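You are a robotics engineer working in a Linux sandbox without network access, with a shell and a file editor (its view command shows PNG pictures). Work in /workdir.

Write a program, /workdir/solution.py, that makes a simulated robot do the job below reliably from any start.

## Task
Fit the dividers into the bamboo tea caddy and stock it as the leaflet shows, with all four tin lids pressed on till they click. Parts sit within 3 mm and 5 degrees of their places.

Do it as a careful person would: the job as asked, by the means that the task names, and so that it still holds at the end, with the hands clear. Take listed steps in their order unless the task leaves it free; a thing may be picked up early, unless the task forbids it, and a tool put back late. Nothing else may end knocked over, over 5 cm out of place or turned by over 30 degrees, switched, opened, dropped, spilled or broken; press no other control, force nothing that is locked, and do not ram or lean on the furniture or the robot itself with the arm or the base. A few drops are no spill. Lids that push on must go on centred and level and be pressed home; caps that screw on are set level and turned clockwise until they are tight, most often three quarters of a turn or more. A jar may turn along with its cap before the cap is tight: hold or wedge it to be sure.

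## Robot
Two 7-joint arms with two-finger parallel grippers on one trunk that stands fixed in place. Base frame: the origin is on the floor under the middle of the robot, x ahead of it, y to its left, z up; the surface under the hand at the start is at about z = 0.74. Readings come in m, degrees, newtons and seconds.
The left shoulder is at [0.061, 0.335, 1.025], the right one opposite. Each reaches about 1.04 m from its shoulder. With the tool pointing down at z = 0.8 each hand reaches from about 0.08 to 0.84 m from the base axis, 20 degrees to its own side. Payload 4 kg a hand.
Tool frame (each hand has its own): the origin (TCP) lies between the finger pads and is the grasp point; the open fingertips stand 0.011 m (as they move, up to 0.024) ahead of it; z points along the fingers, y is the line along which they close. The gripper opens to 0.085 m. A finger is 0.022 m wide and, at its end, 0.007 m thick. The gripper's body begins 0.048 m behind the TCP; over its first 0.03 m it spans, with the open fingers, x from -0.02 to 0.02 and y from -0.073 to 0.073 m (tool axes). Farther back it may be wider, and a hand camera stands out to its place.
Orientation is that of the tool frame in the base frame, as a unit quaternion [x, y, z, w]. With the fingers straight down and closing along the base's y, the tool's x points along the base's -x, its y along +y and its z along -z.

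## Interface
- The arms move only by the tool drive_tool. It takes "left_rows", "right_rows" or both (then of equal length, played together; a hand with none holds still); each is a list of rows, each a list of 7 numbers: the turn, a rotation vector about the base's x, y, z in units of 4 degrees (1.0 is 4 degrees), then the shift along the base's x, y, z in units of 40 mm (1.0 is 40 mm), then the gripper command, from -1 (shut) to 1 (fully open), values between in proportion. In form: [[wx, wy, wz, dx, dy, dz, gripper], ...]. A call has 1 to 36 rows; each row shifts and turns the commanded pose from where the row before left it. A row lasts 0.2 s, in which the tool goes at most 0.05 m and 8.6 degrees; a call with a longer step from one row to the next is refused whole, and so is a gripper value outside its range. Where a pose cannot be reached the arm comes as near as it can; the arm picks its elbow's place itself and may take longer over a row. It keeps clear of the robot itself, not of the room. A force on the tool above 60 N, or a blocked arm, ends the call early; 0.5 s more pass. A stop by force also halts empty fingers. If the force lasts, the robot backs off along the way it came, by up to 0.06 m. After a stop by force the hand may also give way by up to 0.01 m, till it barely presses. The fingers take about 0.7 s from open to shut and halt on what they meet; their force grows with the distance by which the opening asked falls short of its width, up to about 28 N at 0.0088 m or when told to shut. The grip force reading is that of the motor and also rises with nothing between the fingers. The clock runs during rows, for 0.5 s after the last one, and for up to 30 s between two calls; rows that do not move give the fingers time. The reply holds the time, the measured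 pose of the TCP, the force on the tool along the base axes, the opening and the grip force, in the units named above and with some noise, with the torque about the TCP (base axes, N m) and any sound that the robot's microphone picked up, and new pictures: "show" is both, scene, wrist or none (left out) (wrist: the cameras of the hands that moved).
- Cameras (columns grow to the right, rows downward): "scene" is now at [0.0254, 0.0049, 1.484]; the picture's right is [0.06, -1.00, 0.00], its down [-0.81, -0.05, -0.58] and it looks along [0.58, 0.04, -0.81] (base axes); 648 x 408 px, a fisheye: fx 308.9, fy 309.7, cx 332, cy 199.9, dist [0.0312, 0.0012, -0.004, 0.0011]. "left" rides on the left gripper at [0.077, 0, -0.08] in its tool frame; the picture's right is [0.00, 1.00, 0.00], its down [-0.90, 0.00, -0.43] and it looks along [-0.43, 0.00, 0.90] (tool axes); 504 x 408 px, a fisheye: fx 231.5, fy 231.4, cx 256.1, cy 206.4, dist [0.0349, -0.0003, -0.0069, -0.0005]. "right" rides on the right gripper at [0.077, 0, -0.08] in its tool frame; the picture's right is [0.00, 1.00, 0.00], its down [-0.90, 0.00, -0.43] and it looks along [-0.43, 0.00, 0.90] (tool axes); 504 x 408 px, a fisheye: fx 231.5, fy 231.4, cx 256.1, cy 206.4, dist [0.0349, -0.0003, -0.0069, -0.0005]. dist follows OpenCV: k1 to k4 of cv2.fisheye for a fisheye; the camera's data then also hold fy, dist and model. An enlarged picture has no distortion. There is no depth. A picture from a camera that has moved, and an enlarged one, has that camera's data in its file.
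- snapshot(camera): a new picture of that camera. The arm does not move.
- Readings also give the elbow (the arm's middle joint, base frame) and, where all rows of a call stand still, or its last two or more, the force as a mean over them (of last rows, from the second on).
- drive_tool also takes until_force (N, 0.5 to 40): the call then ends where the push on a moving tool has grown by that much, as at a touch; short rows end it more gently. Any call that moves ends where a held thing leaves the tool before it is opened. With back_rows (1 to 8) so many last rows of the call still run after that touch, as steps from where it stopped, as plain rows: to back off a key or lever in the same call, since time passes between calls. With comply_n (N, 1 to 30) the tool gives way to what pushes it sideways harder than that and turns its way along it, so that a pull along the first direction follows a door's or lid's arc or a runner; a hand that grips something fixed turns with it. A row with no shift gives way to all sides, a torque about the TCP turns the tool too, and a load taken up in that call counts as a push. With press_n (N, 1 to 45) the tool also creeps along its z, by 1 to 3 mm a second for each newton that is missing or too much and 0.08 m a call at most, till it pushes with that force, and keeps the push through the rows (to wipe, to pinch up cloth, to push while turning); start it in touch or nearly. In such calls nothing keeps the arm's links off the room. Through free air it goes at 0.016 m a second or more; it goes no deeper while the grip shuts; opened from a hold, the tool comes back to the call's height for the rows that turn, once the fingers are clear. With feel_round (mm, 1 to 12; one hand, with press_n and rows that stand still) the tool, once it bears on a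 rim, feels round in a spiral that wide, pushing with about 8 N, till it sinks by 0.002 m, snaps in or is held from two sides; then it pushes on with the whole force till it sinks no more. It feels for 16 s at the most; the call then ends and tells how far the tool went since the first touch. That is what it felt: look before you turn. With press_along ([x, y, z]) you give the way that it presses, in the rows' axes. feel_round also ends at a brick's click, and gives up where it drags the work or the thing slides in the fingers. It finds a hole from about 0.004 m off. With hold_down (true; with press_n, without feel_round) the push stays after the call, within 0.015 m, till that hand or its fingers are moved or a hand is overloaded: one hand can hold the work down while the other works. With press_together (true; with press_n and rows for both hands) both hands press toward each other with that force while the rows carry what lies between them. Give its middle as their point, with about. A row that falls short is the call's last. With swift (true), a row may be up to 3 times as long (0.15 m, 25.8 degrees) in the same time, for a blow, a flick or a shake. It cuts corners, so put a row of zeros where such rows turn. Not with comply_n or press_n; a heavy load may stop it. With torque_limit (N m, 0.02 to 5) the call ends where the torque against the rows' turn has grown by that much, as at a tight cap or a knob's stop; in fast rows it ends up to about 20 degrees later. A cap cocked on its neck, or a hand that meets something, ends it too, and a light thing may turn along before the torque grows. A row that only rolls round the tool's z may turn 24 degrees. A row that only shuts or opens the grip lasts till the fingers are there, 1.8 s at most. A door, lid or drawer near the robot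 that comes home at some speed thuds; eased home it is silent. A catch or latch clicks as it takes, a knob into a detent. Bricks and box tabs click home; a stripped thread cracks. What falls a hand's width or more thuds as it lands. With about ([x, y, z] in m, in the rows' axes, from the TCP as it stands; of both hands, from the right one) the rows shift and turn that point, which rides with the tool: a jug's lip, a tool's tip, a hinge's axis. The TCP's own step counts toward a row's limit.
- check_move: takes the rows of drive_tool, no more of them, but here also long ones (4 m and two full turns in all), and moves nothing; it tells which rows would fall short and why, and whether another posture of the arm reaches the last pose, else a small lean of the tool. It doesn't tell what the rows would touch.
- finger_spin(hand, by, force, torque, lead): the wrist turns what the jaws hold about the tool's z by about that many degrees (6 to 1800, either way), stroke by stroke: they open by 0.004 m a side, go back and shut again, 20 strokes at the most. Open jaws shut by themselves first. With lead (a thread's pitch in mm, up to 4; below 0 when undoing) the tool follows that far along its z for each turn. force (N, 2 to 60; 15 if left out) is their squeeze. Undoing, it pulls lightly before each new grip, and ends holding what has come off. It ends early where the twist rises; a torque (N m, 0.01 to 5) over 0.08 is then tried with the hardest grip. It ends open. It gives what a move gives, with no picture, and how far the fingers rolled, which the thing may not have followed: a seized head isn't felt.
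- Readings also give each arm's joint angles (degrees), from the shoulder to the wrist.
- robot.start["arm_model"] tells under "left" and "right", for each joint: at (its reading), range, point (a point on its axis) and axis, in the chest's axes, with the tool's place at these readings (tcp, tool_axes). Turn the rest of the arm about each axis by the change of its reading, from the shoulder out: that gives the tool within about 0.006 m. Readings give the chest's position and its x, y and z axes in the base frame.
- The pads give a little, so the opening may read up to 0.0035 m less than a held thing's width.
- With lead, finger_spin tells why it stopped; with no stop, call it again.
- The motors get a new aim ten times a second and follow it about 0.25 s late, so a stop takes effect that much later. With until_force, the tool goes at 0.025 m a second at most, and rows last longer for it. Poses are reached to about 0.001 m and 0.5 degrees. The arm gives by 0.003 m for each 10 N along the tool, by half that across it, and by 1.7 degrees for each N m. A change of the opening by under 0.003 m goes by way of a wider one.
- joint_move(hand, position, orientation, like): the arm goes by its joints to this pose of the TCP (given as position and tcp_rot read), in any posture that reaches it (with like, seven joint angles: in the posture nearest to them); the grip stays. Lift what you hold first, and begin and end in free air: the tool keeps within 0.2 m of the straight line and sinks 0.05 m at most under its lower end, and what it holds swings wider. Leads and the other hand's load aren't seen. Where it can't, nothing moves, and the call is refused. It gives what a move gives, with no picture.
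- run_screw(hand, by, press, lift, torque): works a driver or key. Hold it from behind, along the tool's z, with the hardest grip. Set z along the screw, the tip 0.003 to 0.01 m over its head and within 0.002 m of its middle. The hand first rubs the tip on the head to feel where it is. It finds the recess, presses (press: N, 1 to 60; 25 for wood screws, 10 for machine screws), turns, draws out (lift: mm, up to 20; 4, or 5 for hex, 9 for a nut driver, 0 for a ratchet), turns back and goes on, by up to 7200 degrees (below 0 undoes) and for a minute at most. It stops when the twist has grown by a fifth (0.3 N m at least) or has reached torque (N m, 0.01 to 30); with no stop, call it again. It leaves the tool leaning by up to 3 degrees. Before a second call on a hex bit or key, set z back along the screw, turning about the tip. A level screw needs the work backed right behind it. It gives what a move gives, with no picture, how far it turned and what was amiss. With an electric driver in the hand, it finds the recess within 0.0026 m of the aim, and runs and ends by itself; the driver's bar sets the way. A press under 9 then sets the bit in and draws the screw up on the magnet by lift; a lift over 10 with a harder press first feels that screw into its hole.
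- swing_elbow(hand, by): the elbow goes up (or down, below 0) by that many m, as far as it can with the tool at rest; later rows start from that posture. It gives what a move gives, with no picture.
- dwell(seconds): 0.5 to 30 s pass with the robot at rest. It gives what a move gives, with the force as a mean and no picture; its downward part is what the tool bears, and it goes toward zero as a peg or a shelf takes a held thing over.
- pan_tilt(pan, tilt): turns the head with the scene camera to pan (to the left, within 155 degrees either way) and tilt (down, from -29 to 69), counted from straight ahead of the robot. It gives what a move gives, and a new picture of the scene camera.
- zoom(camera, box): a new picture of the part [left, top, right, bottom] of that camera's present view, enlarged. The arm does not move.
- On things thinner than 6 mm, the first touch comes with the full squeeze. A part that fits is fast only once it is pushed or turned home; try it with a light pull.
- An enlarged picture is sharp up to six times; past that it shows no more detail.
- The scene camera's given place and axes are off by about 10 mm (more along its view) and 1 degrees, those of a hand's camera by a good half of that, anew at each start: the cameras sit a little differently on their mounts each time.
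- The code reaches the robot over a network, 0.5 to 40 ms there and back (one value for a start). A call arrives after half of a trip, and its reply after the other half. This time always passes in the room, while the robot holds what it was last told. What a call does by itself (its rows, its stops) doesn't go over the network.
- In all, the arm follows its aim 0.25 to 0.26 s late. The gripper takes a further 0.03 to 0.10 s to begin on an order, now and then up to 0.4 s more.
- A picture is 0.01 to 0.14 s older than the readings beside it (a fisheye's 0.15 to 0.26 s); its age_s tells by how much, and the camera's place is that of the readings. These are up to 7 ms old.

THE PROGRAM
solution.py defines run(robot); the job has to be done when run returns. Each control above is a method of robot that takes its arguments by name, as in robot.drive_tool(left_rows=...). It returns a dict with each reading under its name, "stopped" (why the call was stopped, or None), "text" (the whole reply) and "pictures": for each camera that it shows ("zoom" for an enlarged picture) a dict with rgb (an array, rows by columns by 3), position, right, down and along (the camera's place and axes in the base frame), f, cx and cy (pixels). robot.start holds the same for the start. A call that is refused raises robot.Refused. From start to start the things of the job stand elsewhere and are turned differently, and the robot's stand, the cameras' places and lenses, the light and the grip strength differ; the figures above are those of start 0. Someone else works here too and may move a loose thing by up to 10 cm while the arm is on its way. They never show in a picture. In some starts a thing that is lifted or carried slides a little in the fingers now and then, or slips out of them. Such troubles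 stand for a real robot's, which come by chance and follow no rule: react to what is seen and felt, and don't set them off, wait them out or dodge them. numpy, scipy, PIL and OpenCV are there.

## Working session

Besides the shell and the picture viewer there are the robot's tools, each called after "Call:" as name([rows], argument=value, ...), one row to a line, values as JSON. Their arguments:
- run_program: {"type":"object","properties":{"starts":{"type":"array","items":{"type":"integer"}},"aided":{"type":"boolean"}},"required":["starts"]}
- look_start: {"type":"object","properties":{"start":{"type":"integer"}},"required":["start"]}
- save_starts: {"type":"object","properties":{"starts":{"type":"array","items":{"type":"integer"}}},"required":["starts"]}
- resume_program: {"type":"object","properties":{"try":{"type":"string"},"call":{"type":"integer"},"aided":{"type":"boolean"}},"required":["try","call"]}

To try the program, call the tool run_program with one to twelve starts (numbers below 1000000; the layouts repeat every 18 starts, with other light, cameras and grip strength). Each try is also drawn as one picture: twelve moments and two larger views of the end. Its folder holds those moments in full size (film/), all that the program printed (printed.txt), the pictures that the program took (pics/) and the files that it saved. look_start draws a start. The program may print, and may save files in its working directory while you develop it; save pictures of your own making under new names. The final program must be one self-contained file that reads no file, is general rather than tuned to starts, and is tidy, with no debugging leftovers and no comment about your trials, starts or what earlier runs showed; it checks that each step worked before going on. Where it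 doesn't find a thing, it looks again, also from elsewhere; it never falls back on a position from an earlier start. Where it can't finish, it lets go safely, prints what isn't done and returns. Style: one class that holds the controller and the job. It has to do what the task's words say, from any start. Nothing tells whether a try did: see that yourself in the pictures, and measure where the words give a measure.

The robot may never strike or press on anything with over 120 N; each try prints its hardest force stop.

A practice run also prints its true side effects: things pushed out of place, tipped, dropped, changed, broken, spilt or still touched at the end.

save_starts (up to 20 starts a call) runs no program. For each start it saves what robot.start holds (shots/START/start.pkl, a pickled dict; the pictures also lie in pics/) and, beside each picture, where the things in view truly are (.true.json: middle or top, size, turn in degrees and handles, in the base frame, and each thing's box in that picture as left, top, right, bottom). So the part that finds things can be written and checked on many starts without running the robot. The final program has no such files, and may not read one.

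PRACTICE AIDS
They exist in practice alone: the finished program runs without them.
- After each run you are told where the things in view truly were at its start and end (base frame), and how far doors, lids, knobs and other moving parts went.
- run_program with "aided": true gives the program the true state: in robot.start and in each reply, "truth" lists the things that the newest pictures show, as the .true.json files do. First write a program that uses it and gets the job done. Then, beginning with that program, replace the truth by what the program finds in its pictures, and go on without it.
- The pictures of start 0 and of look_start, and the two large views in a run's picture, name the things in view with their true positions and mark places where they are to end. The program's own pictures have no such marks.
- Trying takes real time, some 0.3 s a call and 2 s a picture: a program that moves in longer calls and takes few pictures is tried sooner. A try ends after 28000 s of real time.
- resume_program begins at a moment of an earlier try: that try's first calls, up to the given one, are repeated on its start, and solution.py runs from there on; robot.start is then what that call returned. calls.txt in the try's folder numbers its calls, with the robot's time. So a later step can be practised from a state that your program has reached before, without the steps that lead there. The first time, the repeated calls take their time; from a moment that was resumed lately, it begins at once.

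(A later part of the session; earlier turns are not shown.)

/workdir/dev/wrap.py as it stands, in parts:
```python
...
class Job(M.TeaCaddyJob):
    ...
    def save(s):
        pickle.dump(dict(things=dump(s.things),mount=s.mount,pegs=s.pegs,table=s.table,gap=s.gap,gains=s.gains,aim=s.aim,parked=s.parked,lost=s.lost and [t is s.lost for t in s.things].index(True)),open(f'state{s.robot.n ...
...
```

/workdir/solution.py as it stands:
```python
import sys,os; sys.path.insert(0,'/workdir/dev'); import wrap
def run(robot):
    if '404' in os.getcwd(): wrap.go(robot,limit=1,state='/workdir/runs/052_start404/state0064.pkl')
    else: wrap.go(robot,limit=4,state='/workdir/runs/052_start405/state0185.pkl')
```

```bash
cd /workdir; for s in 053_start404 054_start405; do echo "#### $s"; grep -E "^==|FOUND|!!|  pick |  via|SLIDE|END|Trace|held|misfit|press_n|until_force" runs/$s/dev.txt | cut -c1-210; done
```

```text
#### 053_start404
  FOUND True long divider/0 [567.8 520.3 762.9 | 177.3 0.1 66.0] TRUE-err [ 0.9 -0.4 -1.1] yaw 0.3 tilt 24 [5, 7, 9, 11, 13] cpu 50
== long divider #14 t=213.0 real 90 cpu 51
  pick long divider left cost 6.6 room 0.02 from [ 0.475  0.517  0.786 -2.718  0.138 23.996] (1.3) to [  0.614   0.229   0.794 -85.808   0.      0.   ] (0.1) 
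    held [0.1 -0.1 0.6 | 0.0 -0.5 0.3] TRUE-err [-0.1  0.4 -0. ] yaw 0.2 tilt 1 caddy TRUE-err [ 0.4  0.6 -1.1] yaw 0.1 tilt 0 
    held [0.1 -0.1 0.7 | 0.0 -0.5 0.3] TRUE-err [-0.5 -0.  -0.6] yaw -0.1 tilt 0 caddy TRUE-err [ 0.1  0.3 -0.9] yaw 0.2 tilt 0 
     #35 t=254.0 drive_tool {'until_force': 8} ([0.6144, 0.2277, 0.7967], [-1.0, 2.8, 1.1], 0.0052) stopped in row 7 (left hand): touch 
  misfit long divider 0.0 [0.5 0.1 0.0 | -0.2 0.0 0.0] TRUE-err [-0.2 -0.2 -1.2] yaw -0.1 tilt 0
== short divider #39 t=259.6 real 134 cpu 52
  !! Stopped: dev limit. Not done: short divider, short divider, short divider, black tin, blue tin, orange tin, pink tin, lid, lid, lid, lid, red packet, green packet, yellow packet, purple packet, stirrer pot
END t=271.8 real 139 cpu 52
#### 054_start405
== short divider #0 t=463.3 real 0 cpu 0
  via left cost 7.5 lean 0 to [ 0.426  0.034  0.794 76.48   0.     0.   ]
  pick short divider/0 left cost 6.1 room 0.008 from [ 0.41   0.395  0.767 -0.002  0.     0.   ] (3.9) to [ 0.426  0.034  0.794 76.48   0.     0.   ] (0.1) 
  !! Trying again: the fingers missed the short divider.
  via left cost 8.4 lean 0 to [ 0.426  0.034  0.794 76.48   0.     0.   ]
  pick short divider/0 left cost 7.1 room 0.008 from [0.409 0.393 0.772 0.016 0.    0.   ] (4.9) to [ 0.426  0.034  0.794 76.48   0.     0.   ] (0.1) 
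     #15 t=500.1 drive_tool {'until_force': 6} ([0.4128, 0.3921, 0.7757], [0.3, -0.4, 1.3], 0.0522) stopped in row 4 (left hand): touch 
  !! Trying again: the fingers met something beside the short divider.
  SLIDE [470.8 391.7 747.6 | -0.0 0.0 0.0] [-0.03  -0.018  0.   ]
     #22 t=517.8 drive_tool {'until_force': 3} ([0.4704, 0.3923, 0.7908], [-0.4, -0.1, 1.3], 0.0003) stopped in row 3 (left hand): touch 
     #23 t=520.8 drive_tool {'press_n': 4, 'press_along': [0, 0, -1]} ([0.442, 0.3752, 0.7798], [1.3, 0.9, 1.1], 0.0003)  
  !! Trying again: the short divider could not be gripped.
  FOUND True short divider/0 [471.2 390.6 754.7 | -179.9 0.3 -40.6] TRUE-err [-0.8 -2.  -2.4] yaw 0.1 tilt 125 [29, 31, 33, 35, 37] cpu 31
  SLIDE [471.2 390.6 754.7 | -179.9 0.3 -40.6] [-0.017  0.03   0.   ]
     #42 t=591.9 drive_tool {'until_force': 3} ([0.4708, 0.3714, 0.7784], [0.1, 0.1, -0.3], 0.0) stopped in row 7 (left hand): touch 
     #43 t=594.8 drive_tool {'press_n': 4, 'press_along': [0, 0, -1]} ([0.4544, 0.4015, 0.7862], [1.7, -1.5, 4.0], 0.0)  
  !! Trying again: the short divider could not be gripped.
  FOUND True short divider/0 [455.1 422.6 754.8 | 179.5 -0.1 0.1] TRUE-err [-0.9 -0.4 -1.7] yaw 2.5 tilt 90 [49, 54, 56, 58, 60] cpu 34
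  via left cost 1.8 lean 0 to [ 0.437  0.08   0.794 76.48   0.     0.   ]
  pick short divider/0 left cost 1.3 room 0.008 from [ 0.41   0.423  0.778 -0.538 -0.094 -0.136] (0.0) to [ 0.437  0.08   0.794 76.48   0.     0.   ] (0.0) 
    held [3.2 0.6 -0.3 | 0.2 -0.1 -0.1] TRUE-err [-1.1 -0.3 -0.3] yaw 0.3 tilt 1 caddy TRUE-err [-0.4  0.7 -0.9] yaw -0.5 tilt 0 SLID
    held [3.0 0.8 1.0 | -0.1 0.6 -0.0] TRUE-err [-1.1 -0.1  0.9] yaw 0.1 tilt 1 caddy TRUE-err [-0.3  0.6 -0.4] yaw -0.4 tilt 0 SLID
     #93 t=728.9 drive_tool {'until_force': 8} ([0.437, 0.0777, 0.7946], [-0.1, -0.5, -0.3], 0.0047) stopped in row 7 (right hand): touch 
  misfit short divider 0.0 [-1.1 0.1 0.0 | -179.8 0.0 0.0] TRUE-err [-0.4  2.6 -1.1] yaw 0.3 tilt 0
== black tin #97 t=734.6 real 281 cpu 72
  !! Stopped: dev limit. Not done: black tin, blue tin, orange tin, pink tin, lid, lid, lid, lid, red packet, green packet, yellow packet, purple packet, stirrer pot, the last check
END t=747.2 real 286 cpu 72
```

```bash
cd /workdir; awk 'length>120' main.py | wc -l; diff tmp/main_049.py main.py
```

```text
0
8a9
> from itertools import product
269a271
> PEGS = [block((s * .041, s * .05), (-.008, .008), (0, .009)) for s in (1, -1)]        # of the rack, round a divider
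425c427
<     'long divider': divider(.139, [0], (-PITCH, 0, PITCH), slots_up=True),
---
>     'long divider': divider(.139, [0, .092, -.092, .11, -.11], (-PITCH, 0, PITCH), slots_up=True),
702c704
<         self.things, self.tried = [], []
---
>         self.things, self.pegs, self.tried = [], [], []
951a954
>         self.pegs = [(t.F, peg) for t in self.things if t.kind.family == 'divider' for peg in PEGS]
1151,1155c1154,1163
<         """Every grip in which a thing can be taken from where it is."""
<         for hand in SHOULDER:
<             for grasp, cost in self.grasps(thing.kind):
<                 for room, penalty in zip(thing.kind.rooms[:2 + self.daring], (0, 1, 6)):
<                     pick = self.approach(thing.kind, thing.F, hand, grasp, room, solids)
---
>         """Every grip in which a thing can be taken from where it is. If it only leans, also as if it stood."""
>         ways = [(thing.kind, np.eye(4))]
>         if thing.kind is not thing.kind.upright:
>             solids = solids + (self.pegs if self.daring < 2 else [])
>             if (thing.F @ thing.kind.rest)[2, 2] > .5:
>                 ways.append((thing.kind.upright, thing.kind.rest))
>         for (kind, rest), hand in product(ways, SHOULDER):
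>             for grasp, cost in self.grasps(kind):
>                 for room, penalty in zip(kind.rooms[:2 + self.daring], (0, 1, 6)):
>                     pick = self.approach(kind, thing.F @ rest, hand, grasp, room, solids)
1157,1158c1165,1166
<                         yield NS(thing=thing, hand=hand, grasp=grasp, room=room, pick=pick, first=None, aside=None,
<                                  cost=pick.cost + penalty + cost)
---
>                         yield NS(thing=thing, kind=kind, rest=rest, hand=hand, grasp=grasp, room=room, pick=pick,
>                                  first=None, aside=None, cost=pick.cost + penalty + cost)
1164,1166c1172
<         if thing.kind is thing.kind.upright:
<             return picks
<         plans = []
---
>         plans = [p for p in picks if p.kind is thing.kind.upright]
1168c1174
<             for first in [p for p in picks if p.hand != hand][:3]:
---
>             for first in [p for p in picks if p.hand != hand and p.kind is not thing.kind.upright][:3]:
1198c1204,1207
<         """The short shift that leaves the least clutter round a fallen thing and, if it can, brings it nearer."""
---
>         """The short shift that leaves the least clutter round a fallen thing and pushes no other part.
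> 
>         A thing that is propped on one edge is rather drawn up over what props it; any other rather toward the robot.
>         """
1201c1210,1211
<         clutter = grid[~bare][distance(grid[~bare], F, solid) > .006]
---
>         clutter, points = grid[~bare][distance(grid[~bare], F, solid) > .006], apply(thing.F, skin(solid, .005))
>         uphill = thing.F[:3, 1] * thing.F[2, 1] * (abs(thing.F[2, 1]) > .4)
1205c1215,1217
<             return (distance(clutter, moved, solid) < .018).sum() + 300 * apart(moved, frame([.5, 0, 0]))
---
>             pushed = sum((distance(points + t * shift, *s) < .002).sum() for s in self.solids(thing) for t in (.5, 1))
>             near = (distance(clutter, moved, solid) < .018).sum()
>             return near + 10 * pushed - 20000 * shift @ uphill + 300 * apart(moved, frame([.5, 0, 0]))
1267c1279
<         frames = [thing.F @ frame(yaw=turn) for turn in turns_of(kind)]
---
>         frames = [thing.F @ plan.rest @ frame(yaw=turn) for turn in turns_of(plan.kind)]
1276c1288
<         thing, hand, kind = plan.thing, plan.hand, plan.thing.kind
---
>         thing, hand, kind = plan.thing, plan.hand, plan.kind
```

```bash
cd /workdir; cp main.py solution.py; cp main.py tmp/main_055.py; python -c "import ast;ast.parse(open('solution.py').read())"; grep -nE "open\(|pickle|sys\.|truth|/workdir" solution.py
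```

```text
(no output)
```

Call:
run_program(starts=[418,419,420,421,422,423])

```text
start 418: the program ran to its end; ended at 1101 s after 520 calls; force stops 0; side effects: none; picture: runs/055_start418/film.png
truly, at the start (base frame, m): bamboo tea caddy middle [0.647, 0.073, 0.762], turned -92.0 degrees; long divider middle [0.601, 0.517, 0.766], turned 7.0 degrees; short divider middle [0.606, 0.48, 0.766], turned -83.0 degrees; short divider middle [0.611, 0.442, 0.766], turned -83.0 degrees; short divider middle [0.616, 0.404, 0.766], turned -83.0 degrees; black coffee tin middle [0.577, -0.349, 0.775], turned -91.0 degrees; blue sugar tin middle [0.579, -0.183, 0.775], turned -91.0 degrees; orange cocoa tin middle [0.631, -0.274, 0.775], turned -79.0 degrees; pink whitener tin middle [0.499, -0.07, 0.771], turned 2.0 degrees; red tea packet middle [0.939, -0.294, 0.797], turned 70.0 degrees; green tea packet middle [0.603, -0.445, 0.797], turned 2.0 degrees; yellow tea packet middle [0.666, 0.359, 0.801], turned -159.0 degrees; purple tea packet middle [0.788, -0.491, 0.797], turned -123.0 degrees; stirrer pot middle [0.776, 0.155, 0.789], turned -125.0 degrees; tin lid middle [0.501, -0.464, 0.752], turned -82.0 degrees; tin lid middle [0.485, -0.218, 0.755], turned 25.0 degrees
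truly, at the end (base frame, m): bamboo tea caddy middle [0.649, 0.073, 0.762], turned -92.0 degrees; long divider middle [0.65, 0.101, 0.77], turned -92.0 degrees; short divider middle [0.653, 0.17, 0.77], turned -92.0 degrees; short divider middle [0.651, 0.101, 0.77], turned -92.0 degrees; short divider middle [0.648, 0.033, 0.77], turned -92.0 degrees; black coffee tin middle [0.62, 0.206, 0.779], turned -33.0 degrees; blue sugar tin middle [0.616, 0.137, 0.779], turned -123.0 degrees; orange cocoa tin middle [0.615, 0.068, 0.779], turned -5.0 degrees; pink whitener tin middle [0.612, 0.0, 0.779], turned 45.0 degrees; red tea packet middle [0.689, 0.202, 0.805], turned 87.0 degrees; green tea packet middle [0.686, 0.134, 0.805], turned 178.0 degrees; yellow tea packet middle [0.683, 0.065, 0.805], turned 88.0 degrees; purple tea packet middle [0.681, -0.003, 0.805], turned -2.0 degrees; stirrer pot middle [0.643, -0.071, 0.797], turned 157.0 degrees; tin lid middle [0.612, 0.0, 0.816], turned -26.0 degrees; tin lid middle [0.615, 0.068, 0.816], turned 53.0 degrees
Trying again: the lid is no longer under the hand.
Trying again: something has been moved.

start 419: the program ran to its end; ended at 1094 s after 529 calls; force stops 0; side effects: none; picture: runs/055_start419/film.png
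truly, at the start (base frame, m): bamboo tea caddy middle [0.531, -0.005, 0.762], turned -2.0 degrees; long divider middle [0.518, 0.451, 0.766], turned 1.0 degrees; short divider middle [0.519, 0.413, 0.766], turned -89.0 degrees; short divider middle [0.52, 0.375, 0.766], turned -89.0 degrees; short divider middle [0.521, 0.337, 0.766], turned -89.0 degrees; black coffee tin middle [0.385, -0.137, 0.771], turned -16.0 degrees; blue sugar tin middle [0.676, -0.148, 0.771], turned -6.0 degrees; orange cocoa tin middle [0.573, -0.139, 0.771], turned 76.0 degrees; pink whitener tin middle [0.409, -0.388, 0.775], turned 40.0 degrees; red tea packet middle [0.509, -0.354, 0.801], turned -9.0 degrees; green tea packet middle [0.749, -0.306, 0.797], turned -139.0 degrees; yellow tea packet middle [0.599, 0.269, 0.801], turned -160.0 degrees; purple tea packet middle [0.621, -0.266, 0.801], turned 85.0 degrees; stirrer pot middle [0.797, 0.312, 0.789], turned -165.0 degrees; tin lid middle [0.604, -0.489, 0.752], turned 72.0 degrees; tin lid middle [0.408, -0.237, 0.755], turned -90.0 degrees
truly, at the end (base frame, m): bamboo tea caddy middle [0.532, -0.006, 0.762], turned -2.0 degrees; long divider middle [0.504, -0.005, 0.77], turned -2.0 degrees; short divider middle [0.435, -0.003, 0.77], turned 178.0 degrees; short divider middle [0.504, -0.006, 0.77], turned 178.0 degrees; short divider middle [0.573, -0.008, 0.77], turned 178.0 degrees; black coffee tin middle [0.399, -0.036, 0.779], turned -32.0 degrees; blue sugar tin middle [0.468, -0.038, 0.779], turned -8.0 degrees; orange cocoa tin middle [0.538, -0.04, 0.779], turned 59.0 degrees; pink whitener tin middle [0.607, -0.043, 0.779], turned 69.0 degrees; red tea packet middle [0.401, 0.033, 0.805], turned 88.0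 degrees; green tea packet middle [0.47, 0.03, 0.805], turned 178.0 degrees; yellow tea packet middle [0.539, 0.029, 0.805], turned 178.0 degrees; purple tea packet middle [0.609, 0.027, 0.805], turned 88.0 degrees; stirrer pot middle [0.677, -0.011, 0.797], turned -167.0 degrees; tin lid middle [0.468, -0.038, 0.816], turned 128.0 degrees; tin lid middle [0.607, -0.043, 0.816], turned -78.0 degrees
Trying again: the lid is no longer under the hand.
Trying again: something has been moved.

start 420: the program ran to its end; ended at 1072 s after 511 calls; force stops 0; side effects: none; picture: runs/055_start420/film.png
truly, at the start (base frame, m): bamboo tea caddy middle [0.501, 0.109, 0.762], turned 123.0 degrees; long divider middle [0.525, 0.538, 0.766], turned 0.0 degrees; short divider middle [0.525, 0.5, 0.766], turned -90.0 degrees; short divider middle [0.525, 0.462, 0.766], turned -90.0 degrees; short divider middle [0.525, 0.424, 0.766], turned -90.0 degrees; black coffee tin middle [0.572, -0.416, 0.771], turned -101.0 degrees; blue sugar tin middle [0.536, -0.176, 0.775], turned -82.0 degrees; orange cocoa tin middle [0.506, -0.285, 0.775], turned 164.0 degrees; pink whitener tin middle [0.408, -0.303, 0.775], turned -90.0 degrees; red tea packet middle [0.637, -0.177, 0.801], turned -107.0 degrees; green tea packet middle [0.719, -0.425, 0.797], turned -89.0 degrees; yellow tea packet middle [0.641, 0.435, 0.801], turned -180.0 degrees; purple tea packet middle [0.804, -0.32, 0.797], turned 149.0 degrees; stirrer pot middle [0.507, 0.35, 0.793], turned -124.0 degrees; tin lid middle [0.408, -0.22, 0.755], turned -90.0 degrees; tin lid middle [0.408, -0.137, 0.755], turned -90.0 degrees
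truly, at the end (base frame, m): bamboo tea caddy middle [0.501, 0.109, 0.762], turned 123.0 degrees; long divider middle [0.517, 0.085, 0.77], turned -57.0 degrees; short divider middle [0.554, 0.026, 0.77], turned -57.0 degrees; short divider middle [0.517, 0.085, 0.77], turned -57.0 degrees; short divider middle [0.48, 0.143, 0.77], turned -57.0 degrees; black coffee tin middle [0.601, 0.015, 0.779], turned -52.0 degrees; blue sugar tin middle [0.565, 0.074, 0.779], turned 11.0 degrees; orange cocoa tin middle [0.528, 0.132, 0.779], turned -88.0 degrees; pink whitener tin middle [0.49, 0.19, 0.779], turned -117.0 degrees; red tea packet middle [0.543, -0.02, 0.805], turned -58.0 degrees; green tea packet middle [0.507, 0.037, 0.805], turned 32.0 degrees; yellow tea packet middle [0.469, 0.095, 0.805], turned 123.0 degrees; purple tea packet middle [0.433, 0.153, 0.805], turned -57.0 degrees; stirrer pot middle [0.423, 0.231, 0.797], turned 178.0 degrees; tin lid middle [0.565, 0.074, 0.816], turned -57.0 degrees; tin lid middle [0.601, 0.015, 0.816], turned -89.0 degrees

start 421: the program ran to its end; ended at 1073 s after 536 calls; force stops 0; side effects: none; picture: runs/055_start421/film.png
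truly, at the start (base frame, m): bamboo tea caddy middle [0.593, 0.052, 0.762], turned -91.0 degrees; long divider middle [0.575, 0.488, 0.766], turned 0.0 degrees; short divider middle [0.575, 0.45, 0.766], turned -90.0 degrees; short divider middle [0.575, 0.412, 0.766], turned -90.0 degrees; short divider middle [0.575, 0.374, 0.766], turned -90.0 degrees; black coffee tin middle [0.461, -0.216, 0.775], turned -94.0 degrees; blue sugar tin middle [0.695, -0.178, 0.775], turned 86.0 degrees; orange cocoa tin middle [0.564, -0.23, 0.775], turned -23.0 degrees; pink whitener tin middle [0.682, -0.46, 0.771], turned -1.0 degrees; red tea packet middle [0.635, -0.333, 0.801], turned -4.0 degrees; green tea packet middle [0.842, -0.333, 0.797], turned 19.0 degrees; yellow tea packet middle [0.522, 0.603, 0.797], turned -157.0 degrees; purple tea packet middle [0.838, -0.215, 0.797], turned -110.0 degrees; stirrer pot middle [0.43, 0.188, 0.789], turned -174.0 degrees; tin lid middle [0.56, -0.446, 0.752], turned 17.0 degrees; tin lid middle [0.414, -0.092, 0.752], turned 97.0 degrees
truly, at the end (base frame, m): bamboo tea caddy middle [0.594, 0.052, 0.762], turned -91.0 degrees; long divider middle [0.595, 0.081, 0.77], turned -91.0 degrees; short divider middle [0.596, 0.15, 0.77], turned -91.0 degrees; short divider middle [0.594, 0.012, 0.77], turned -91.0 degrees; short divider middle [0.595, 0.081, 0.77], turned -91.0 degrees; black coffee tin middle [0.562, 0.185, 0.779], turned -80.0 degrees; blue sugar tin middle [0.56, 0.116, 0.779], turned 150.0 degrees; orange cocoa tin middle [0.559, 0.047, 0.779], turned 50.0 degrees; pink whitener tin middle [0.559, -0.022, 0.779], turned 87.0 degrees; red tea packet middle [0.632, 0.184, 0.805], turned -1.0 degrees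; green tea packet middle [0.63, 0.114, 0.805], turned 89.0 degrees; yellow tea packet middle [0.629, 0.046, 0.805], turned 89.0 degrees; purple tea packet middle [0.628, -0.023, 0.805], turned -1.0 degrees; stirrer pot middle [0.591, -0.092, 0.797], turned -161.0 degrees; tin lid middle [0.559, -0.022, 0.816], turned 62.0 degrees; tin lid middle [0.56, 0.116, 0.816], turned 126.0 degrees

start 422: the program ran to its end; ended at 1077 s after 521 calls; force stops 0; side effects: none; picture: runs/055_start422/film.png
truly, at the start (base frame, m): bamboo tea caddy middle [0.622, 0.108, 0.762], turned -86.0 degrees; long divider middle [0.57, 0.55, 0.766], turned -1.0 degrees; short divider middle [0.57, 0.512, 0.766], turned -91.0 degrees; short divider middle [0.569, 0.474, 0.766], turned -91.0 degrees; short divider middle [0.568, 0.436, 0.766], turned -91.0 degrees; black coffee tin middle [0.579, -0.164, 0.775], turned -122.0 degrees; blue sugar tin middle [0.541, -0.409, 0.771], turned -55.0 degrees; orange cocoa tin middle [0.463, -0.13, 0.775], turned 0.0 degrees; pink whitener tin middle [0.538, -0.311, 0.775], turned -3.0 degrees; red tea packet middle [0.422, -0.027, 0.797], turned 171.0 degrees; green tea packet middle [0.627, -0.291, 0.801], turned 35.0 degrees; yellow tea packet middle [0.685, 0.367, 0.801], turned -91.0 degrees; purple tea packet middle [0.676, -0.16, 0.801], turned -145.0 degrees; stirrer pot middle [0.53, 0.357, 0.793], turned -37.0 degrees; tin lid middle [0.458, -0.22, 0.755], turned -90.0 degrees; tin lid middle [0.454, 0.072, 0.752], turned -75.0 degrees
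truly, at the end (base frame, m): bamboo tea caddy middle [0.622, 0.108, 0.762], turned -86.0 degrees; long divider middle [0.621, 0.136, 0.77], turned -86.0 degrees; short divider middle [0.616, 0.205, 0.77], turned -86.0 degrees; short divider middle [0.621, 0.137, 0.77], turned -86.0 degrees; short divider middle [0.625, 0.068, 0.77], turned -86.0 degrees; black coffee tin middle [0.578, 0.237, 0.779], turned -119.0 degrees; blue sugar tin middle [0.583, 0.168, 0.779], turned 39.0 degrees; orange cocoa tin middle [0.588, 0.099, 0.779], turned -26.0 degrees; pink whitener tin middle [0.594, 0.032, 0.779], turned 75.0 degrees; red tea packet middle [0.648, 0.242, 0.805], turned -176.0 degrees; green tea packet middle [0.652, 0.173, 0.805], turned 4.0 degrees; yellow tea packet middle [0.658, 0.106, 0.805], turned -176.0 degrees; purple tea packet middle [0.662, 0.037, 0.805], turned -86.0 degrees; stirrer pot middle [0.633, -0.037, 0.797], turned -123.0 degrees; tin lid middle [0.594, 0.032, 0.816], turned -70.0 degrees; tin lid middle [0.583, 0.168, 0.816], turned -26.0 degrees
Trying again: the lid is no longer under the hand.
Trying again: something has been moved.

start 423: the program ran to its end; ended at 1170 s after 551 calls; force stops 0; side effects: none; picture: runs/055_start423/film.png
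truly, at the start (base frame, m): bamboo tea caddy middle [0.47, 0.048, 0.762], turned 167.0 degrees; long divider middle [0.475, 0.438, 0.766], turned 0.0 degrees; short divider middle [0.475, 0.4, 0.766], turned -90.0 degrees; short divider middle [0.475, 0.362, 0.766], turned -90.0 degrees; short divider middle [0.475, 0.324, 0.766], turned -90.0 degrees; black coffee tin middle [0.4, -0.529, 0.771], turned 40.0 degrees; blue sugar tin middle [0.487, -0.127, 0.771], turned -17.0 degrees; orange cocoa tin middle [0.447, -0.279, 0.775], turned -86.0 degrees; pink whitener tin middle [0.311, -0.152, 0.771], turned -53.0 degrees; red tea packet middle [0.423, -0.392, 0.801], turned 92.0 degrees; green tea packet middle [0.76, -0.349, 0.797], turned -62.0 degrees; yellow tea packet middle [0.593, 0.257, 0.801], turned -90.0 degrees; purple tea packet middle [0.591, -0.526, 0.797], turned 179.0 degrees; stirrer pot middle [0.794, 0.359, 0.789], turned -85.0 degrees; tin lid middle [0.346, -0.318, 0.756], turned -177.0 degrees; tin lid middle [0.358, -0.237, 0.755], turned -90.0 degrees
truly, at the end (base frame, m): bamboo tea caddy middle [0.471, 0.048, 0.762], turned 167.0 degrees; long divider middle [0.498, 0.041, 0.77], turned -13.0 degrees; short divider middle [0.565, 0.024, 0.77], turned 167.0 degrees; short divider middle [0.498, 0.041, 0.77], turned 167.0 degrees; short divider middle [0.431, 0.057, 0.77], turned 166.0 degrees; black coffee tin middle [0.606, 0.05, 0.779], turned 132.0 degrees; blue sugar tin middle [0.539, 0.066, 0.779], turned -2.0 degrees; orange cocoa tin middle [0.473, 0.082, 0.779], turned -112.0 degrees; pink whitener tin middle [0.406, 0.099, 0.779], turned -7.0 degrees; red tea packet middle [0.591, -0.016, 0.805], turned 77.0 degrees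; green tea packet middle [0.524, 0.0, 0.805], turned -104.0 degrees; yellow tea packet middle [0.458, 0.016, 0.805], turned -104.0 degrees; purple tea packet middle [0.39, 0.031, 0.805], turned 76.0 degrees; stirrer pot middle [0.329, 0.081, 0.797], turned -80.0 degrees; tin lid middle [0.406, 0.099, 0.816], turned -130.0 degrees; tin lid middle [0.606, 0.05, 0.816], turned -59.0 degrees
Trying again: the black tin is no longer under the hand.
Trying again: something has been moved.
Trying again: the purple packet slipped out of the fingers.
```

```bash
cd /workdir; cmp main.py solution.py && cmp solution.py runs/055_start418/solution.py && echo same
```

```text
same
```

Call:
run_program(starts=[424,425,426,427])

```text
start 424: the program ran to its end; ended at 1089 s after 525 calls; force stops 0; side effects: none; picture: runs/056_start424/film.png
truly, at the start (base frame, m): bamboo tea caddy middle [0.641, 0.152, 0.762], turned -82.0 degrees; long divider middle [0.609, 0.58, 0.766], turned 0.0 degrees; short divider middle [0.609, 0.542, 0.766], turned -90.0 degrees; short divider middle [0.609, 0.504, 0.766], turned -90.0 degrees; short divider middle [0.609, 0.466, 0.766], turned -90.0 degrees; black coffee tin middle [0.595, -0.253, 0.775], turned -90.0 degrees; blue sugar tin middle [0.526, -0.081, 0.775], turned -83.0 degrees; orange cocoa tin middle [0.909, -0.165, 0.771], turned 165.0 degrees; pink whitener tin middle [0.594, -0.36, 0.771], turned 65.0 degrees; red tea packet middle [0.746, -0.152, 0.801], turned -165.0 degrees; green tea packet middle [0.651, -0.153, 0.801], turned 60.0 degrees; yellow tea packet middle [0.869, 0.493, 0.797], turned -24.0 degrees; purple tea packet middle [0.702, -0.245, 0.801], turned -14.0 degrees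; stirrer pot middle [0.685, 0.69, 0.789], turned -11.0 degrees; tin lid middle [0.511, -0.237, 0.755], turned -24.0 degrees; tin lid middle [0.706, -0.378, 0.752], turned -179.0 degrees
truly, at the end (base frame, m): bamboo tea caddy middle [0.643, 0.152, 0.762], turned -82.0 degrees; long divider middle [0.64, 0.18, 0.77], turned -82.0 degrees; short divider middle [0.63, 0.248, 0.77], turned -82.0 degrees; short divider middle [0.65, 0.111, 0.77], turned -82.0 degrees; short divider middle [0.64, 0.18, 0.77], turned -82.0 degrees; black coffee tin middle [0.59, 0.277, 0.779], turned -97.0 degrees; blue sugar tin middle [0.6, 0.21, 0.779], turned -105.0 degrees; orange cocoa tin middle [0.61, 0.142, 0.779], turned -127.0 degrees; pink whitener tin middle [0.619, 0.073, 0.779], turned 148.0 degrees; red tea packet middle [0.66, 0.287, 0.805], turned -82.0 degrees; green tea packet middle [0.669, 0.219, 0.805], turned 8.0 degrees; yellow tea packet middle [0.679, 0.151, 0.805], turned -82.0 degrees; purple tea packet middle [0.687, 0.082, 0.805], turned 98.0 degrees; stirrer pot middle [0.664, 0.008, 0.797], turned -123.0 degrees; tin lid middle [0.61, 0.142, 0.816], turned -1.0 degrees; tin lid middle [0.619, 0.073, 0.816], turned -141.0 degrees

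start 425: the program ran to its end; ended at 1045 s after 512 calls; force stops 0; side effects: none; picture: runs/056_start425/film.png
truly, at the start (base frame, m): bamboo tea caddy middle [0.502, -0.001, 0.762], turned -91.0 degrees; long divider middle [0.446, 0.446, 0.766], turned 0.0 degrees; short divider middle [0.446, 0.408, 0.766], turned -90.0 degrees; short divider middle [0.445, 0.37, 0.766], turned -90.0 degrees; short divider middle [0.445, 0.332, 0.766], turned -90.0 degrees; black coffee tin middle [0.769, -0.36, 0.771], turned 77.0 degrees; blue sugar tin middle [0.343, -0.061, 0.771], turned -46.0 degrees; orange cocoa tin middle [0.437, -0.281, 0.775], turned -113.0 degrees; pink whitener tin middle [0.674, -0.527, 0.771], turned -47.0 degrees; red tea packet middle [0.43, -0.396, 0.801], turned -7.0 degrees; green tea packet middle [0.515, -0.387, 0.801], turned 161.0 degrees; yellow tea packet middle [0.326, 0.363, 0.801], turned -105.0 degrees; purple tea packet middle [0.557, -0.238, 0.801], turned 50.0 degrees; stirrer pot middle [0.625, 0.145, 0.789], turned 83.0 degrees; tin lid middle [0.347, -0.313, 0.755], turned 102.0 degrees; tin lid middle [0.358, -0.237, 0.755], turned -90.0 degrees
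truly, at the end (base frame, m): bamboo tea caddy middle [0.503, -0.001, 0.762], turned -91.0 degrees; long divider middle [0.504, 0.027, 0.77], turned -91.0 degrees; short divider middle [0.505, 0.096, 0.77], turned -91.0 degrees; short divider middle [0.502, -0.042, 0.77], turned -91.0 degrees; short divider middle [0.504, 0.027, 0.77], turned -91.0 degrees; black coffee tin middle [0.471, 0.132, 0.779], turned 31.0 degrees; blue sugar tin middle [0.47, 0.062, 0.779], turned -17.0 degrees; orange cocoa tin middle [0.468, -0.007, 0.779], turned -38.0 degrees; pink whitener tin middle [0.467, -0.076, 0.779], turned 43.0 degrees; red tea packet middle [0.54, 0.13, 0.805], turned 89.0 degrees; green tea packet middle [0.538, 0.061, 0.805], turned -91.0 degrees; yellow tea packet middle [0.537, -0.008, 0.805], turned -91.0 degrees; purple tea packet middle [0.535, -0.077, 0.805], turned 89.0 degrees; stirrer pot middle [0.499, -0.147, 0.797], turned 7.0 degrees; tin lid middle [0.467, -0.076, 0.816], turned 116.0 degrees; tin lid middle [0.468, -0.007, 0.816], turned -76.0 degrees

start 426: the program ran to its end; ended at 1293 s after 597 calls; force stops 0; side effects: none; picture: runs/056_start426/film.png
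truly, at the start (base frame, m): bamboo tea caddy middle [0.637, 0.009, 0.762], turned -87.0 degrees; long divider middle [0.568, 0.431, 0.766], turned 1.0 degrees; short divider middle [0.569, 0.394, 0.766], turned -89.0 degrees; short divider middle [0.57, 0.356, 0.766], turned -89.0 degrees; short divider middle [0.571, 0.318, 0.766], turned -89.0 degrees; black coffee tin middle [0.545, -0.403, 0.775], turned -90.0 degrees; blue sugar tin middle [0.841, -0.324, 0.771], turned 88.0 degrees; orange cocoa tin middle [0.531, -0.263, 0.775], turned 115.0 degrees; pink whitener tin middle [0.463, -0.366, 0.775], turned -48.0 degrees; red tea packet middle [0.66, -0.262, 0.801], turned -119.0 degrees; green tea packet middle [0.695, -0.407, 0.801], turned -5.0 degrees; yellow tea packet middle [0.643, 0.26, 0.801], turned 120.0 degrees; purple tea packet middle [0.828, -0.474, 0.797], turned 16.0 degrees; stirrer pot middle [0.509, 0.031, 0.789], turned 166.0 degrees; tin lid middle [0.494, -0.521, 0.752], turned -76.0 degrees; tin lid middle [0.49, -0.143, 0.752], turned -14.0 degrees
truly, at the end (base frame, m): bamboo tea caddy middle [0.638, 0.009, 0.762], turned -87.0 degrees; long divider middle [0.637, 0.037, 0.77], turned -87.0 degrees; short divider middle [0.633, 0.106, 0.77], turned -87.0 degrees; short divider middle [0.638, 0.037, 0.77], turned -87.0 degrees; short divider middle [0.641, -0.032, 0.77], turned -87.0 degrees; black coffee tin middle [0.597, 0.139, 0.779], turned -27.0 degrees; blue sugar tin middle [0.6, 0.07, 0.779], turned 151.0 degrees; orange cocoa tin middle [0.604, 0.002, 0.779], turned 178.0 degrees; pink whitener tin middle [0.607, -0.067, 0.779], turned 29.0 degrees; red tea packet middle [0.666, 0.143, 0.805], turned -87.0 degrees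; green tea packet middle [0.669, 0.073, 0.805], turned -177.0 degrees; yellow tea packet middle [0.672, 0.005, 0.805], turned 3.0 degrees; purple tea packet middle [0.677, -0.064, 0.805], turned 93.0 degrees; stirrer pot middle [0.645, -0.136, 0.797], turned -161.0 degrees; tin lid middle [0.607, -0.067, 0.816], turned -24.0 degrees; tin lid middle [0.597, 0.139, 0.816], turned 4.0 degrees
Trying again: the short divider slipped out of the fingers.
Trying again: the black tin slipped out of the fingers.
Trying again: the lid slipped out of the fingers.
Trying again: the green packet slipped out of the fingers.

start 427: the program ran to its end; ended at 1193 s after 567 calls; force stops 0; side effects: none; picture: runs/056_start427/film.png
truly, at the start (base frame, m): bamboo tea caddy middle [0.568, 0.004, 0.762], turned -91.0 degrees; long divider middle [0.552, 0.463, 0.766], turned 0.0 degrees; short divider middle [0.552, 0.425, 0.766], turned -90.0 degrees; short divider middle [0.553, 0.387, 0.766], turned -90.0 degrees; short divider middle [0.553, 0.349, 0.766], turned -90.0 degrees; black coffee tin middle [0.523, -0.365, 0.775], turned -139.0 degrees; blue sugar tin middle [0.386, -0.031, 0.771], turned 70.0 degrees; orange cocoa tin middle [0.529, -0.27, 0.775], turned 21.0 degrees; pink whitener tin middle [0.721, -0.517, 0.771], turned 147.0 degrees; red tea packet middle [0.63, -0.32, 0.801], turned -90.0 degrees; green tea packet middle [0.863, -0.274, 0.797], turned 21.0 degrees; yellow tea packet middle [0.671, 0.283, 0.801], turned -90.0 degrees; purple tea packet middle [0.43, -0.315, 0.801], turned 91.0 degrees; stirrer pot middle [0.412, 0.186, 0.789], turned -93.0 degrees; tin lid middle [0.5, -0.531, 0.752], turned 31.0 degrees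; tin lid middle [0.408, -0.237, 0.755], turned -90.0 degrees
truly, at the end (base frame, m): bamboo tea caddy middle [0.568, 0.004, 0.762], turned -91.0 degrees; long divider middle [0.569, 0.032, 0.77], turned -91.0 degrees; short divider middle [0.571, 0.101, 0.77], turned -91.0 degrees; short divider middle [0.568, -0.037, 0.77], turned -91.0 degrees; short divider middle [0.57, 0.032, 0.77], turned -91.0 degrees; black coffee tin middle [0.538, 0.137, 0.779], turned -66.0 degrees; blue sugar tin middle [0.535, 0.067, 0.779], turned 91.0 degrees; orange cocoa tin middle [0.533, -0.001, 0.779], turned 92.0 degrees; pink whitener tin middle [0.532, -0.07, 0.779], turned -153.0 degrees; red tea packet middle [0.606, 0.135, 0.805], turned -91.0 degrees; green tea packet middle [0.603, 0.066, 0.805], turned 88.0 degrees; yellow tea packet middle [0.602, -0.002, 0.805], turned 179.0 degrees; purple tea packet middle [0.601, -0.073, 0.805], turned 179.0 degrees; stirrer pot middle [0.565, -0.141, 0.797], turned -80.0 degrees; tin lid middle [0.535, 0.067, 0.816], turned 73.0 degrees; tin lid middle [0.532, -0.07, 0.816], turned -16.0 degrees
Trying again: the orange tin slipped out of the fingers.
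Trying again: the lid slipped out of the fingers.
```

```bash
cd /workdir && ls runs | tail -12 && ls runs/056_start424 && cmp solution.py main.py && echo same
```

```text
053_start404
054_start405
055_start418
055_start419
055_start420
055_start421
055_start422
055_start423
056_start424
056_start425
056_start426
056_start427
calls.txt
film
film.png
pics
printed.txt
solution.py
same
```

```bash
cd /workdir && ls runs/056_start424/film && python3 -c "
from PIL import Image
import glob
for f in sorted(glob.glob('runs/056_start424/film/*')): print(f, Image.open(f).size)
print(Image.open('runs/056_start424/film.png').size)
"; tail -40 runs/056_start424/printed.txt; for d in runs/055_* runs/056_*; do cmp $d/solution.py solution.py && echo $d same; done
```

```text
00_0s.png
01_23s.png
02_64s.png
03_109s.png
04_168s.png
05_246s.png
06_395s.png
07_545s.png
08_721s.png
09_812s.png
10_952s.png
11_1089s.png
runs/056_start424/film/00_0s.png (640, 400)
runs/056_start424/film/01_23s.png (640, 400)
runs/056_start424/film/02_64s.png (640, 400)
runs/056_start424/film/03_109s.png (640, 400)
runs/056_start424/film/04_168s.png (640, 400)
runs/056_start424/film/05_246s.png (640, 400)
runs/056_start424/film/06_395s.png (640, 400)
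runs/056_start424/film/07_545s.png (640, 400)
runs/056_start424/film/08_721s.png (640, 400)
runs/056_start424/film/09_812s.png (640, 400)
runs/056_start424/film/10_952s.png (640, 400)
runs/056_start424/film/11_1089s.png (640, 400)
(1280, 1000)
runs/055_start418 same
runs/055_start419 same
runs/055_start420 same
runs/055_start421 same
runs/055_start422 same
runs/055_start423 same
runs/056_start424 same
runs/056_start425 same
runs/056_start426 same
runs/056_start427 same
```

View /workdir/runs/056_start426/film.png

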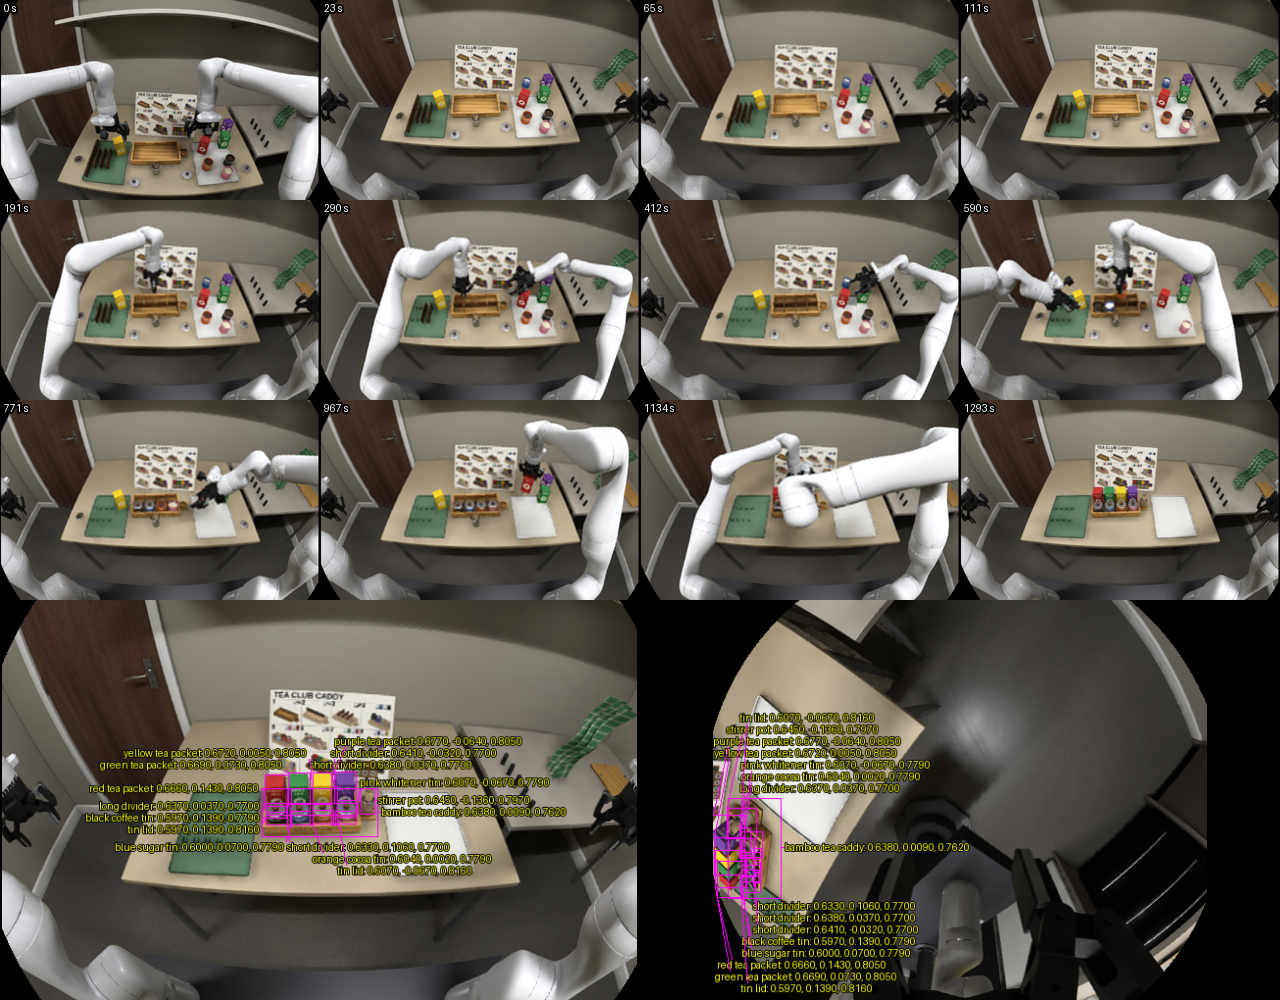

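```bash
cd /workdir && cat runs/056_start426/printed.txt | tail -50; ls runs/056_start426/pics | tail -12; python3 - <<'E'
from PIL import Image, ImageDraw
import glob
import numpy as np
ds=sorted(glob.glob('runs/055_*')+glob.glob('runs/056_*'))
M=Image.new('RGB',(4*480,3*320))
for i,d in enumerate(ds):
    f=sorted(glob.glob(d+'/film/*'))[-1]
    im=Image.open(f).convert('RGB')
    a=np.asarray(im).astype(int)
    # purple + red + yellow blob to centre the crop
    m=(a[...,2]>a[...,1]+45)&(a[...,0]>a[...,1]+15)&(a[...,2]>a[...,0]+15)
    m[:120]=0; m[300:]=0; m[:,:200]=0; m[:,460:]=0
    ys,xs=np.nonzero(m)
    cx,cy=(np.median(xs),np.median(ys)) if len(xs) else (320,200)
    box=(int(cx-100),int(cy-35),int(cx+65),int(cy+75))
    c=im.crop(box).resize((480,320),Image.LANCZOS)
    ImageDraw.Draw(c).text((4,4),d[-3:],fill=(255,255,0))
    M.paste(c,((i%4)*480,(i//4)*320))
M.save('tmp/end10.png')
E
```

```text
Trying again: the short divider slipped out of the fingers.
Trying again: the black tin slipped out of the fingers.
Trying again: the lid slipped out of the fingers.
Trying again: the green packet slipped out of the fingers.
632_right.json
632_right.png
637_left.json
637_left.png
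639_left.json
639_left.png
641_left.json
641_left.png
643_left.json
643_left.png
645_left.json
645_left.png
```

View /workdir/tmp/end10.png

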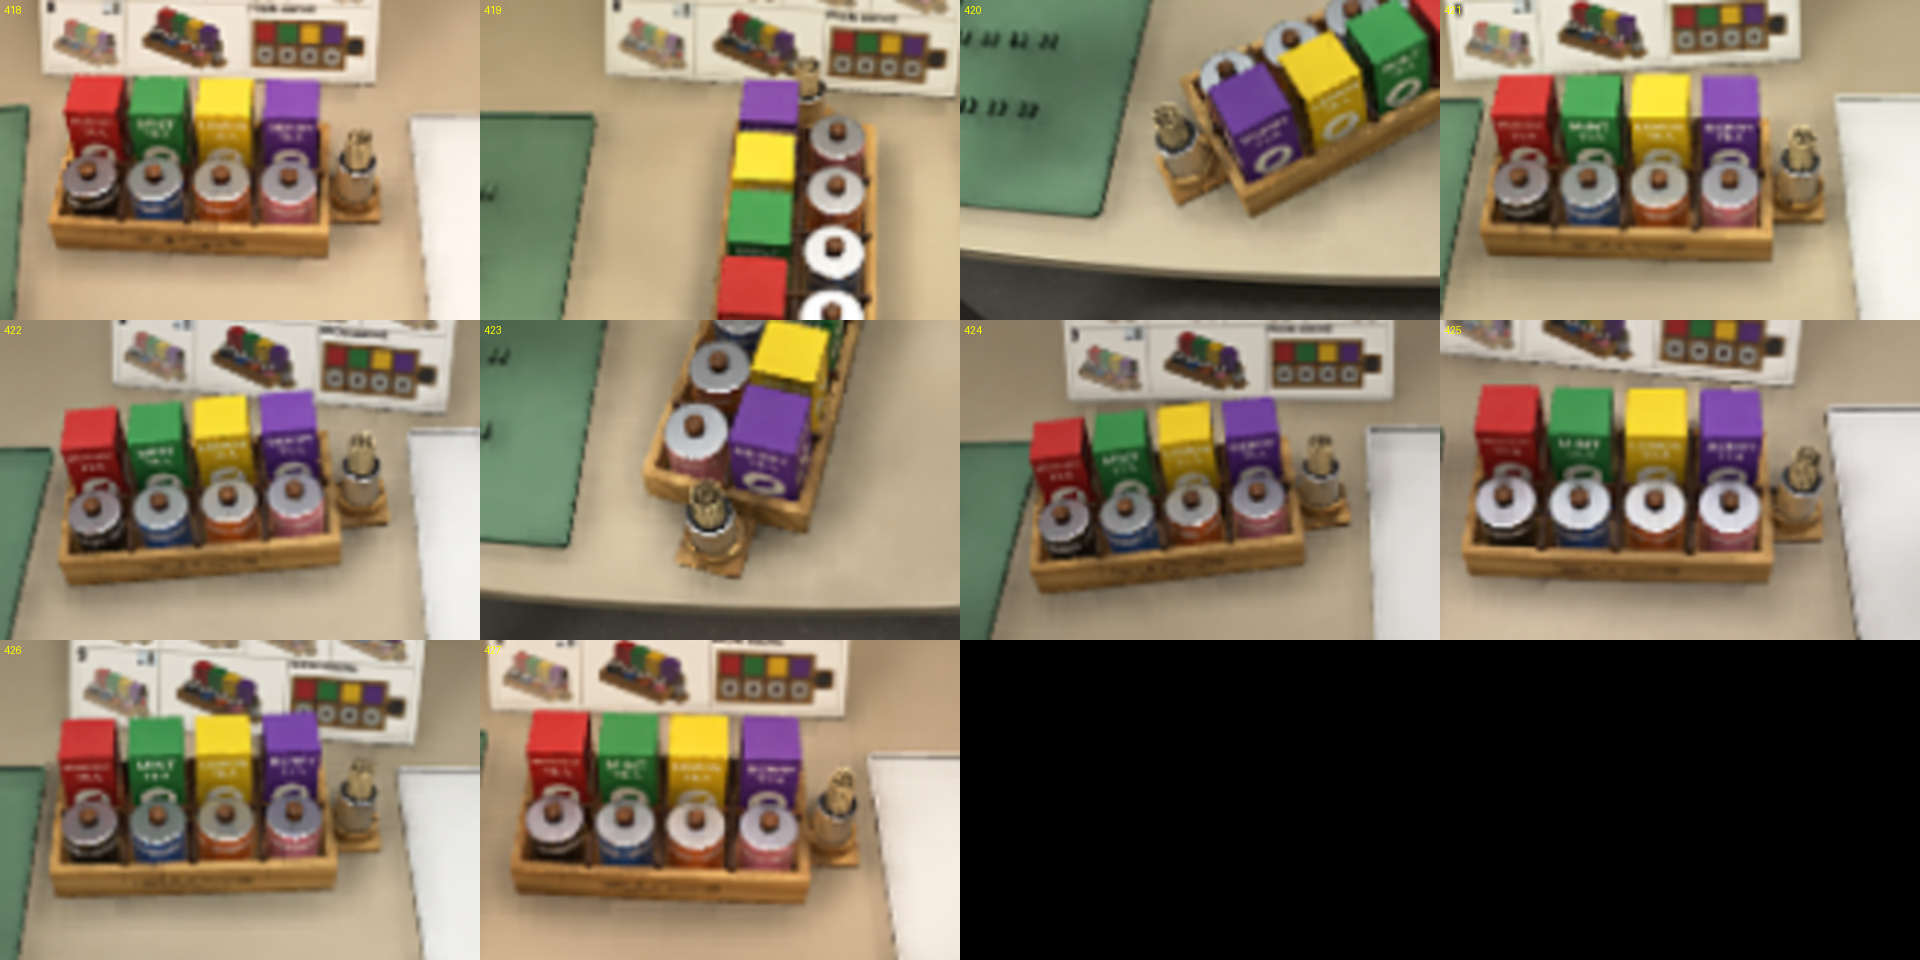

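```bash
cd /workdir && python3 - <<'E'
from PIL import Image, ImageDraw
import glob
M=Image.new('RGB',(1600,800))
for i,d in enumerate(['runs/055_start420','runs/055_start423']):
    f=sorted(glob.glob(d+'/film/*'))[-1]
    im=Image.open(f).convert('RGB')
    c=im.crop((230,130,410,310)).resize((800,800),Image.LANCZOS)
    ImageDraw.Draw(c).text((4,4),d[-3:],fill=(255,255,0))
    M.paste(c,(i*800,0))
M.save('tmp/end2.png')
E
head -5 runs/056_start426/calls.txt | cut -c1-300; for d in runs/055_* runs/056_*; do echo $d $(grep -ci click $d/calls.txt) $(ls $d/pics | grep -c true); done; grep -n -i "click" solution.py
```

```text
1 8.0 s joint_move
2 9.0 s drive_tool
3 16.9 s joint_move
4 17.9 s drive_tool
5 19.1 s pan_tilt
runs/055_start418 0 0
runs/055_start419 0 0
runs/055_start420 0 0
runs/055_start421 0 0
runs/055_start422 0 0
runs/055_start423 0 0
runs/056_start424 0 0
runs/056_start425 0 0
runs/056_start426 0 0
runs/056_start427 0 0
1446:        """Presses the held lid home. True if it clicked; the hand then holds the shut tin."""
1450:            if any(sound in self.now.get('heard', '') for sound in ('snap', 'click')):
```

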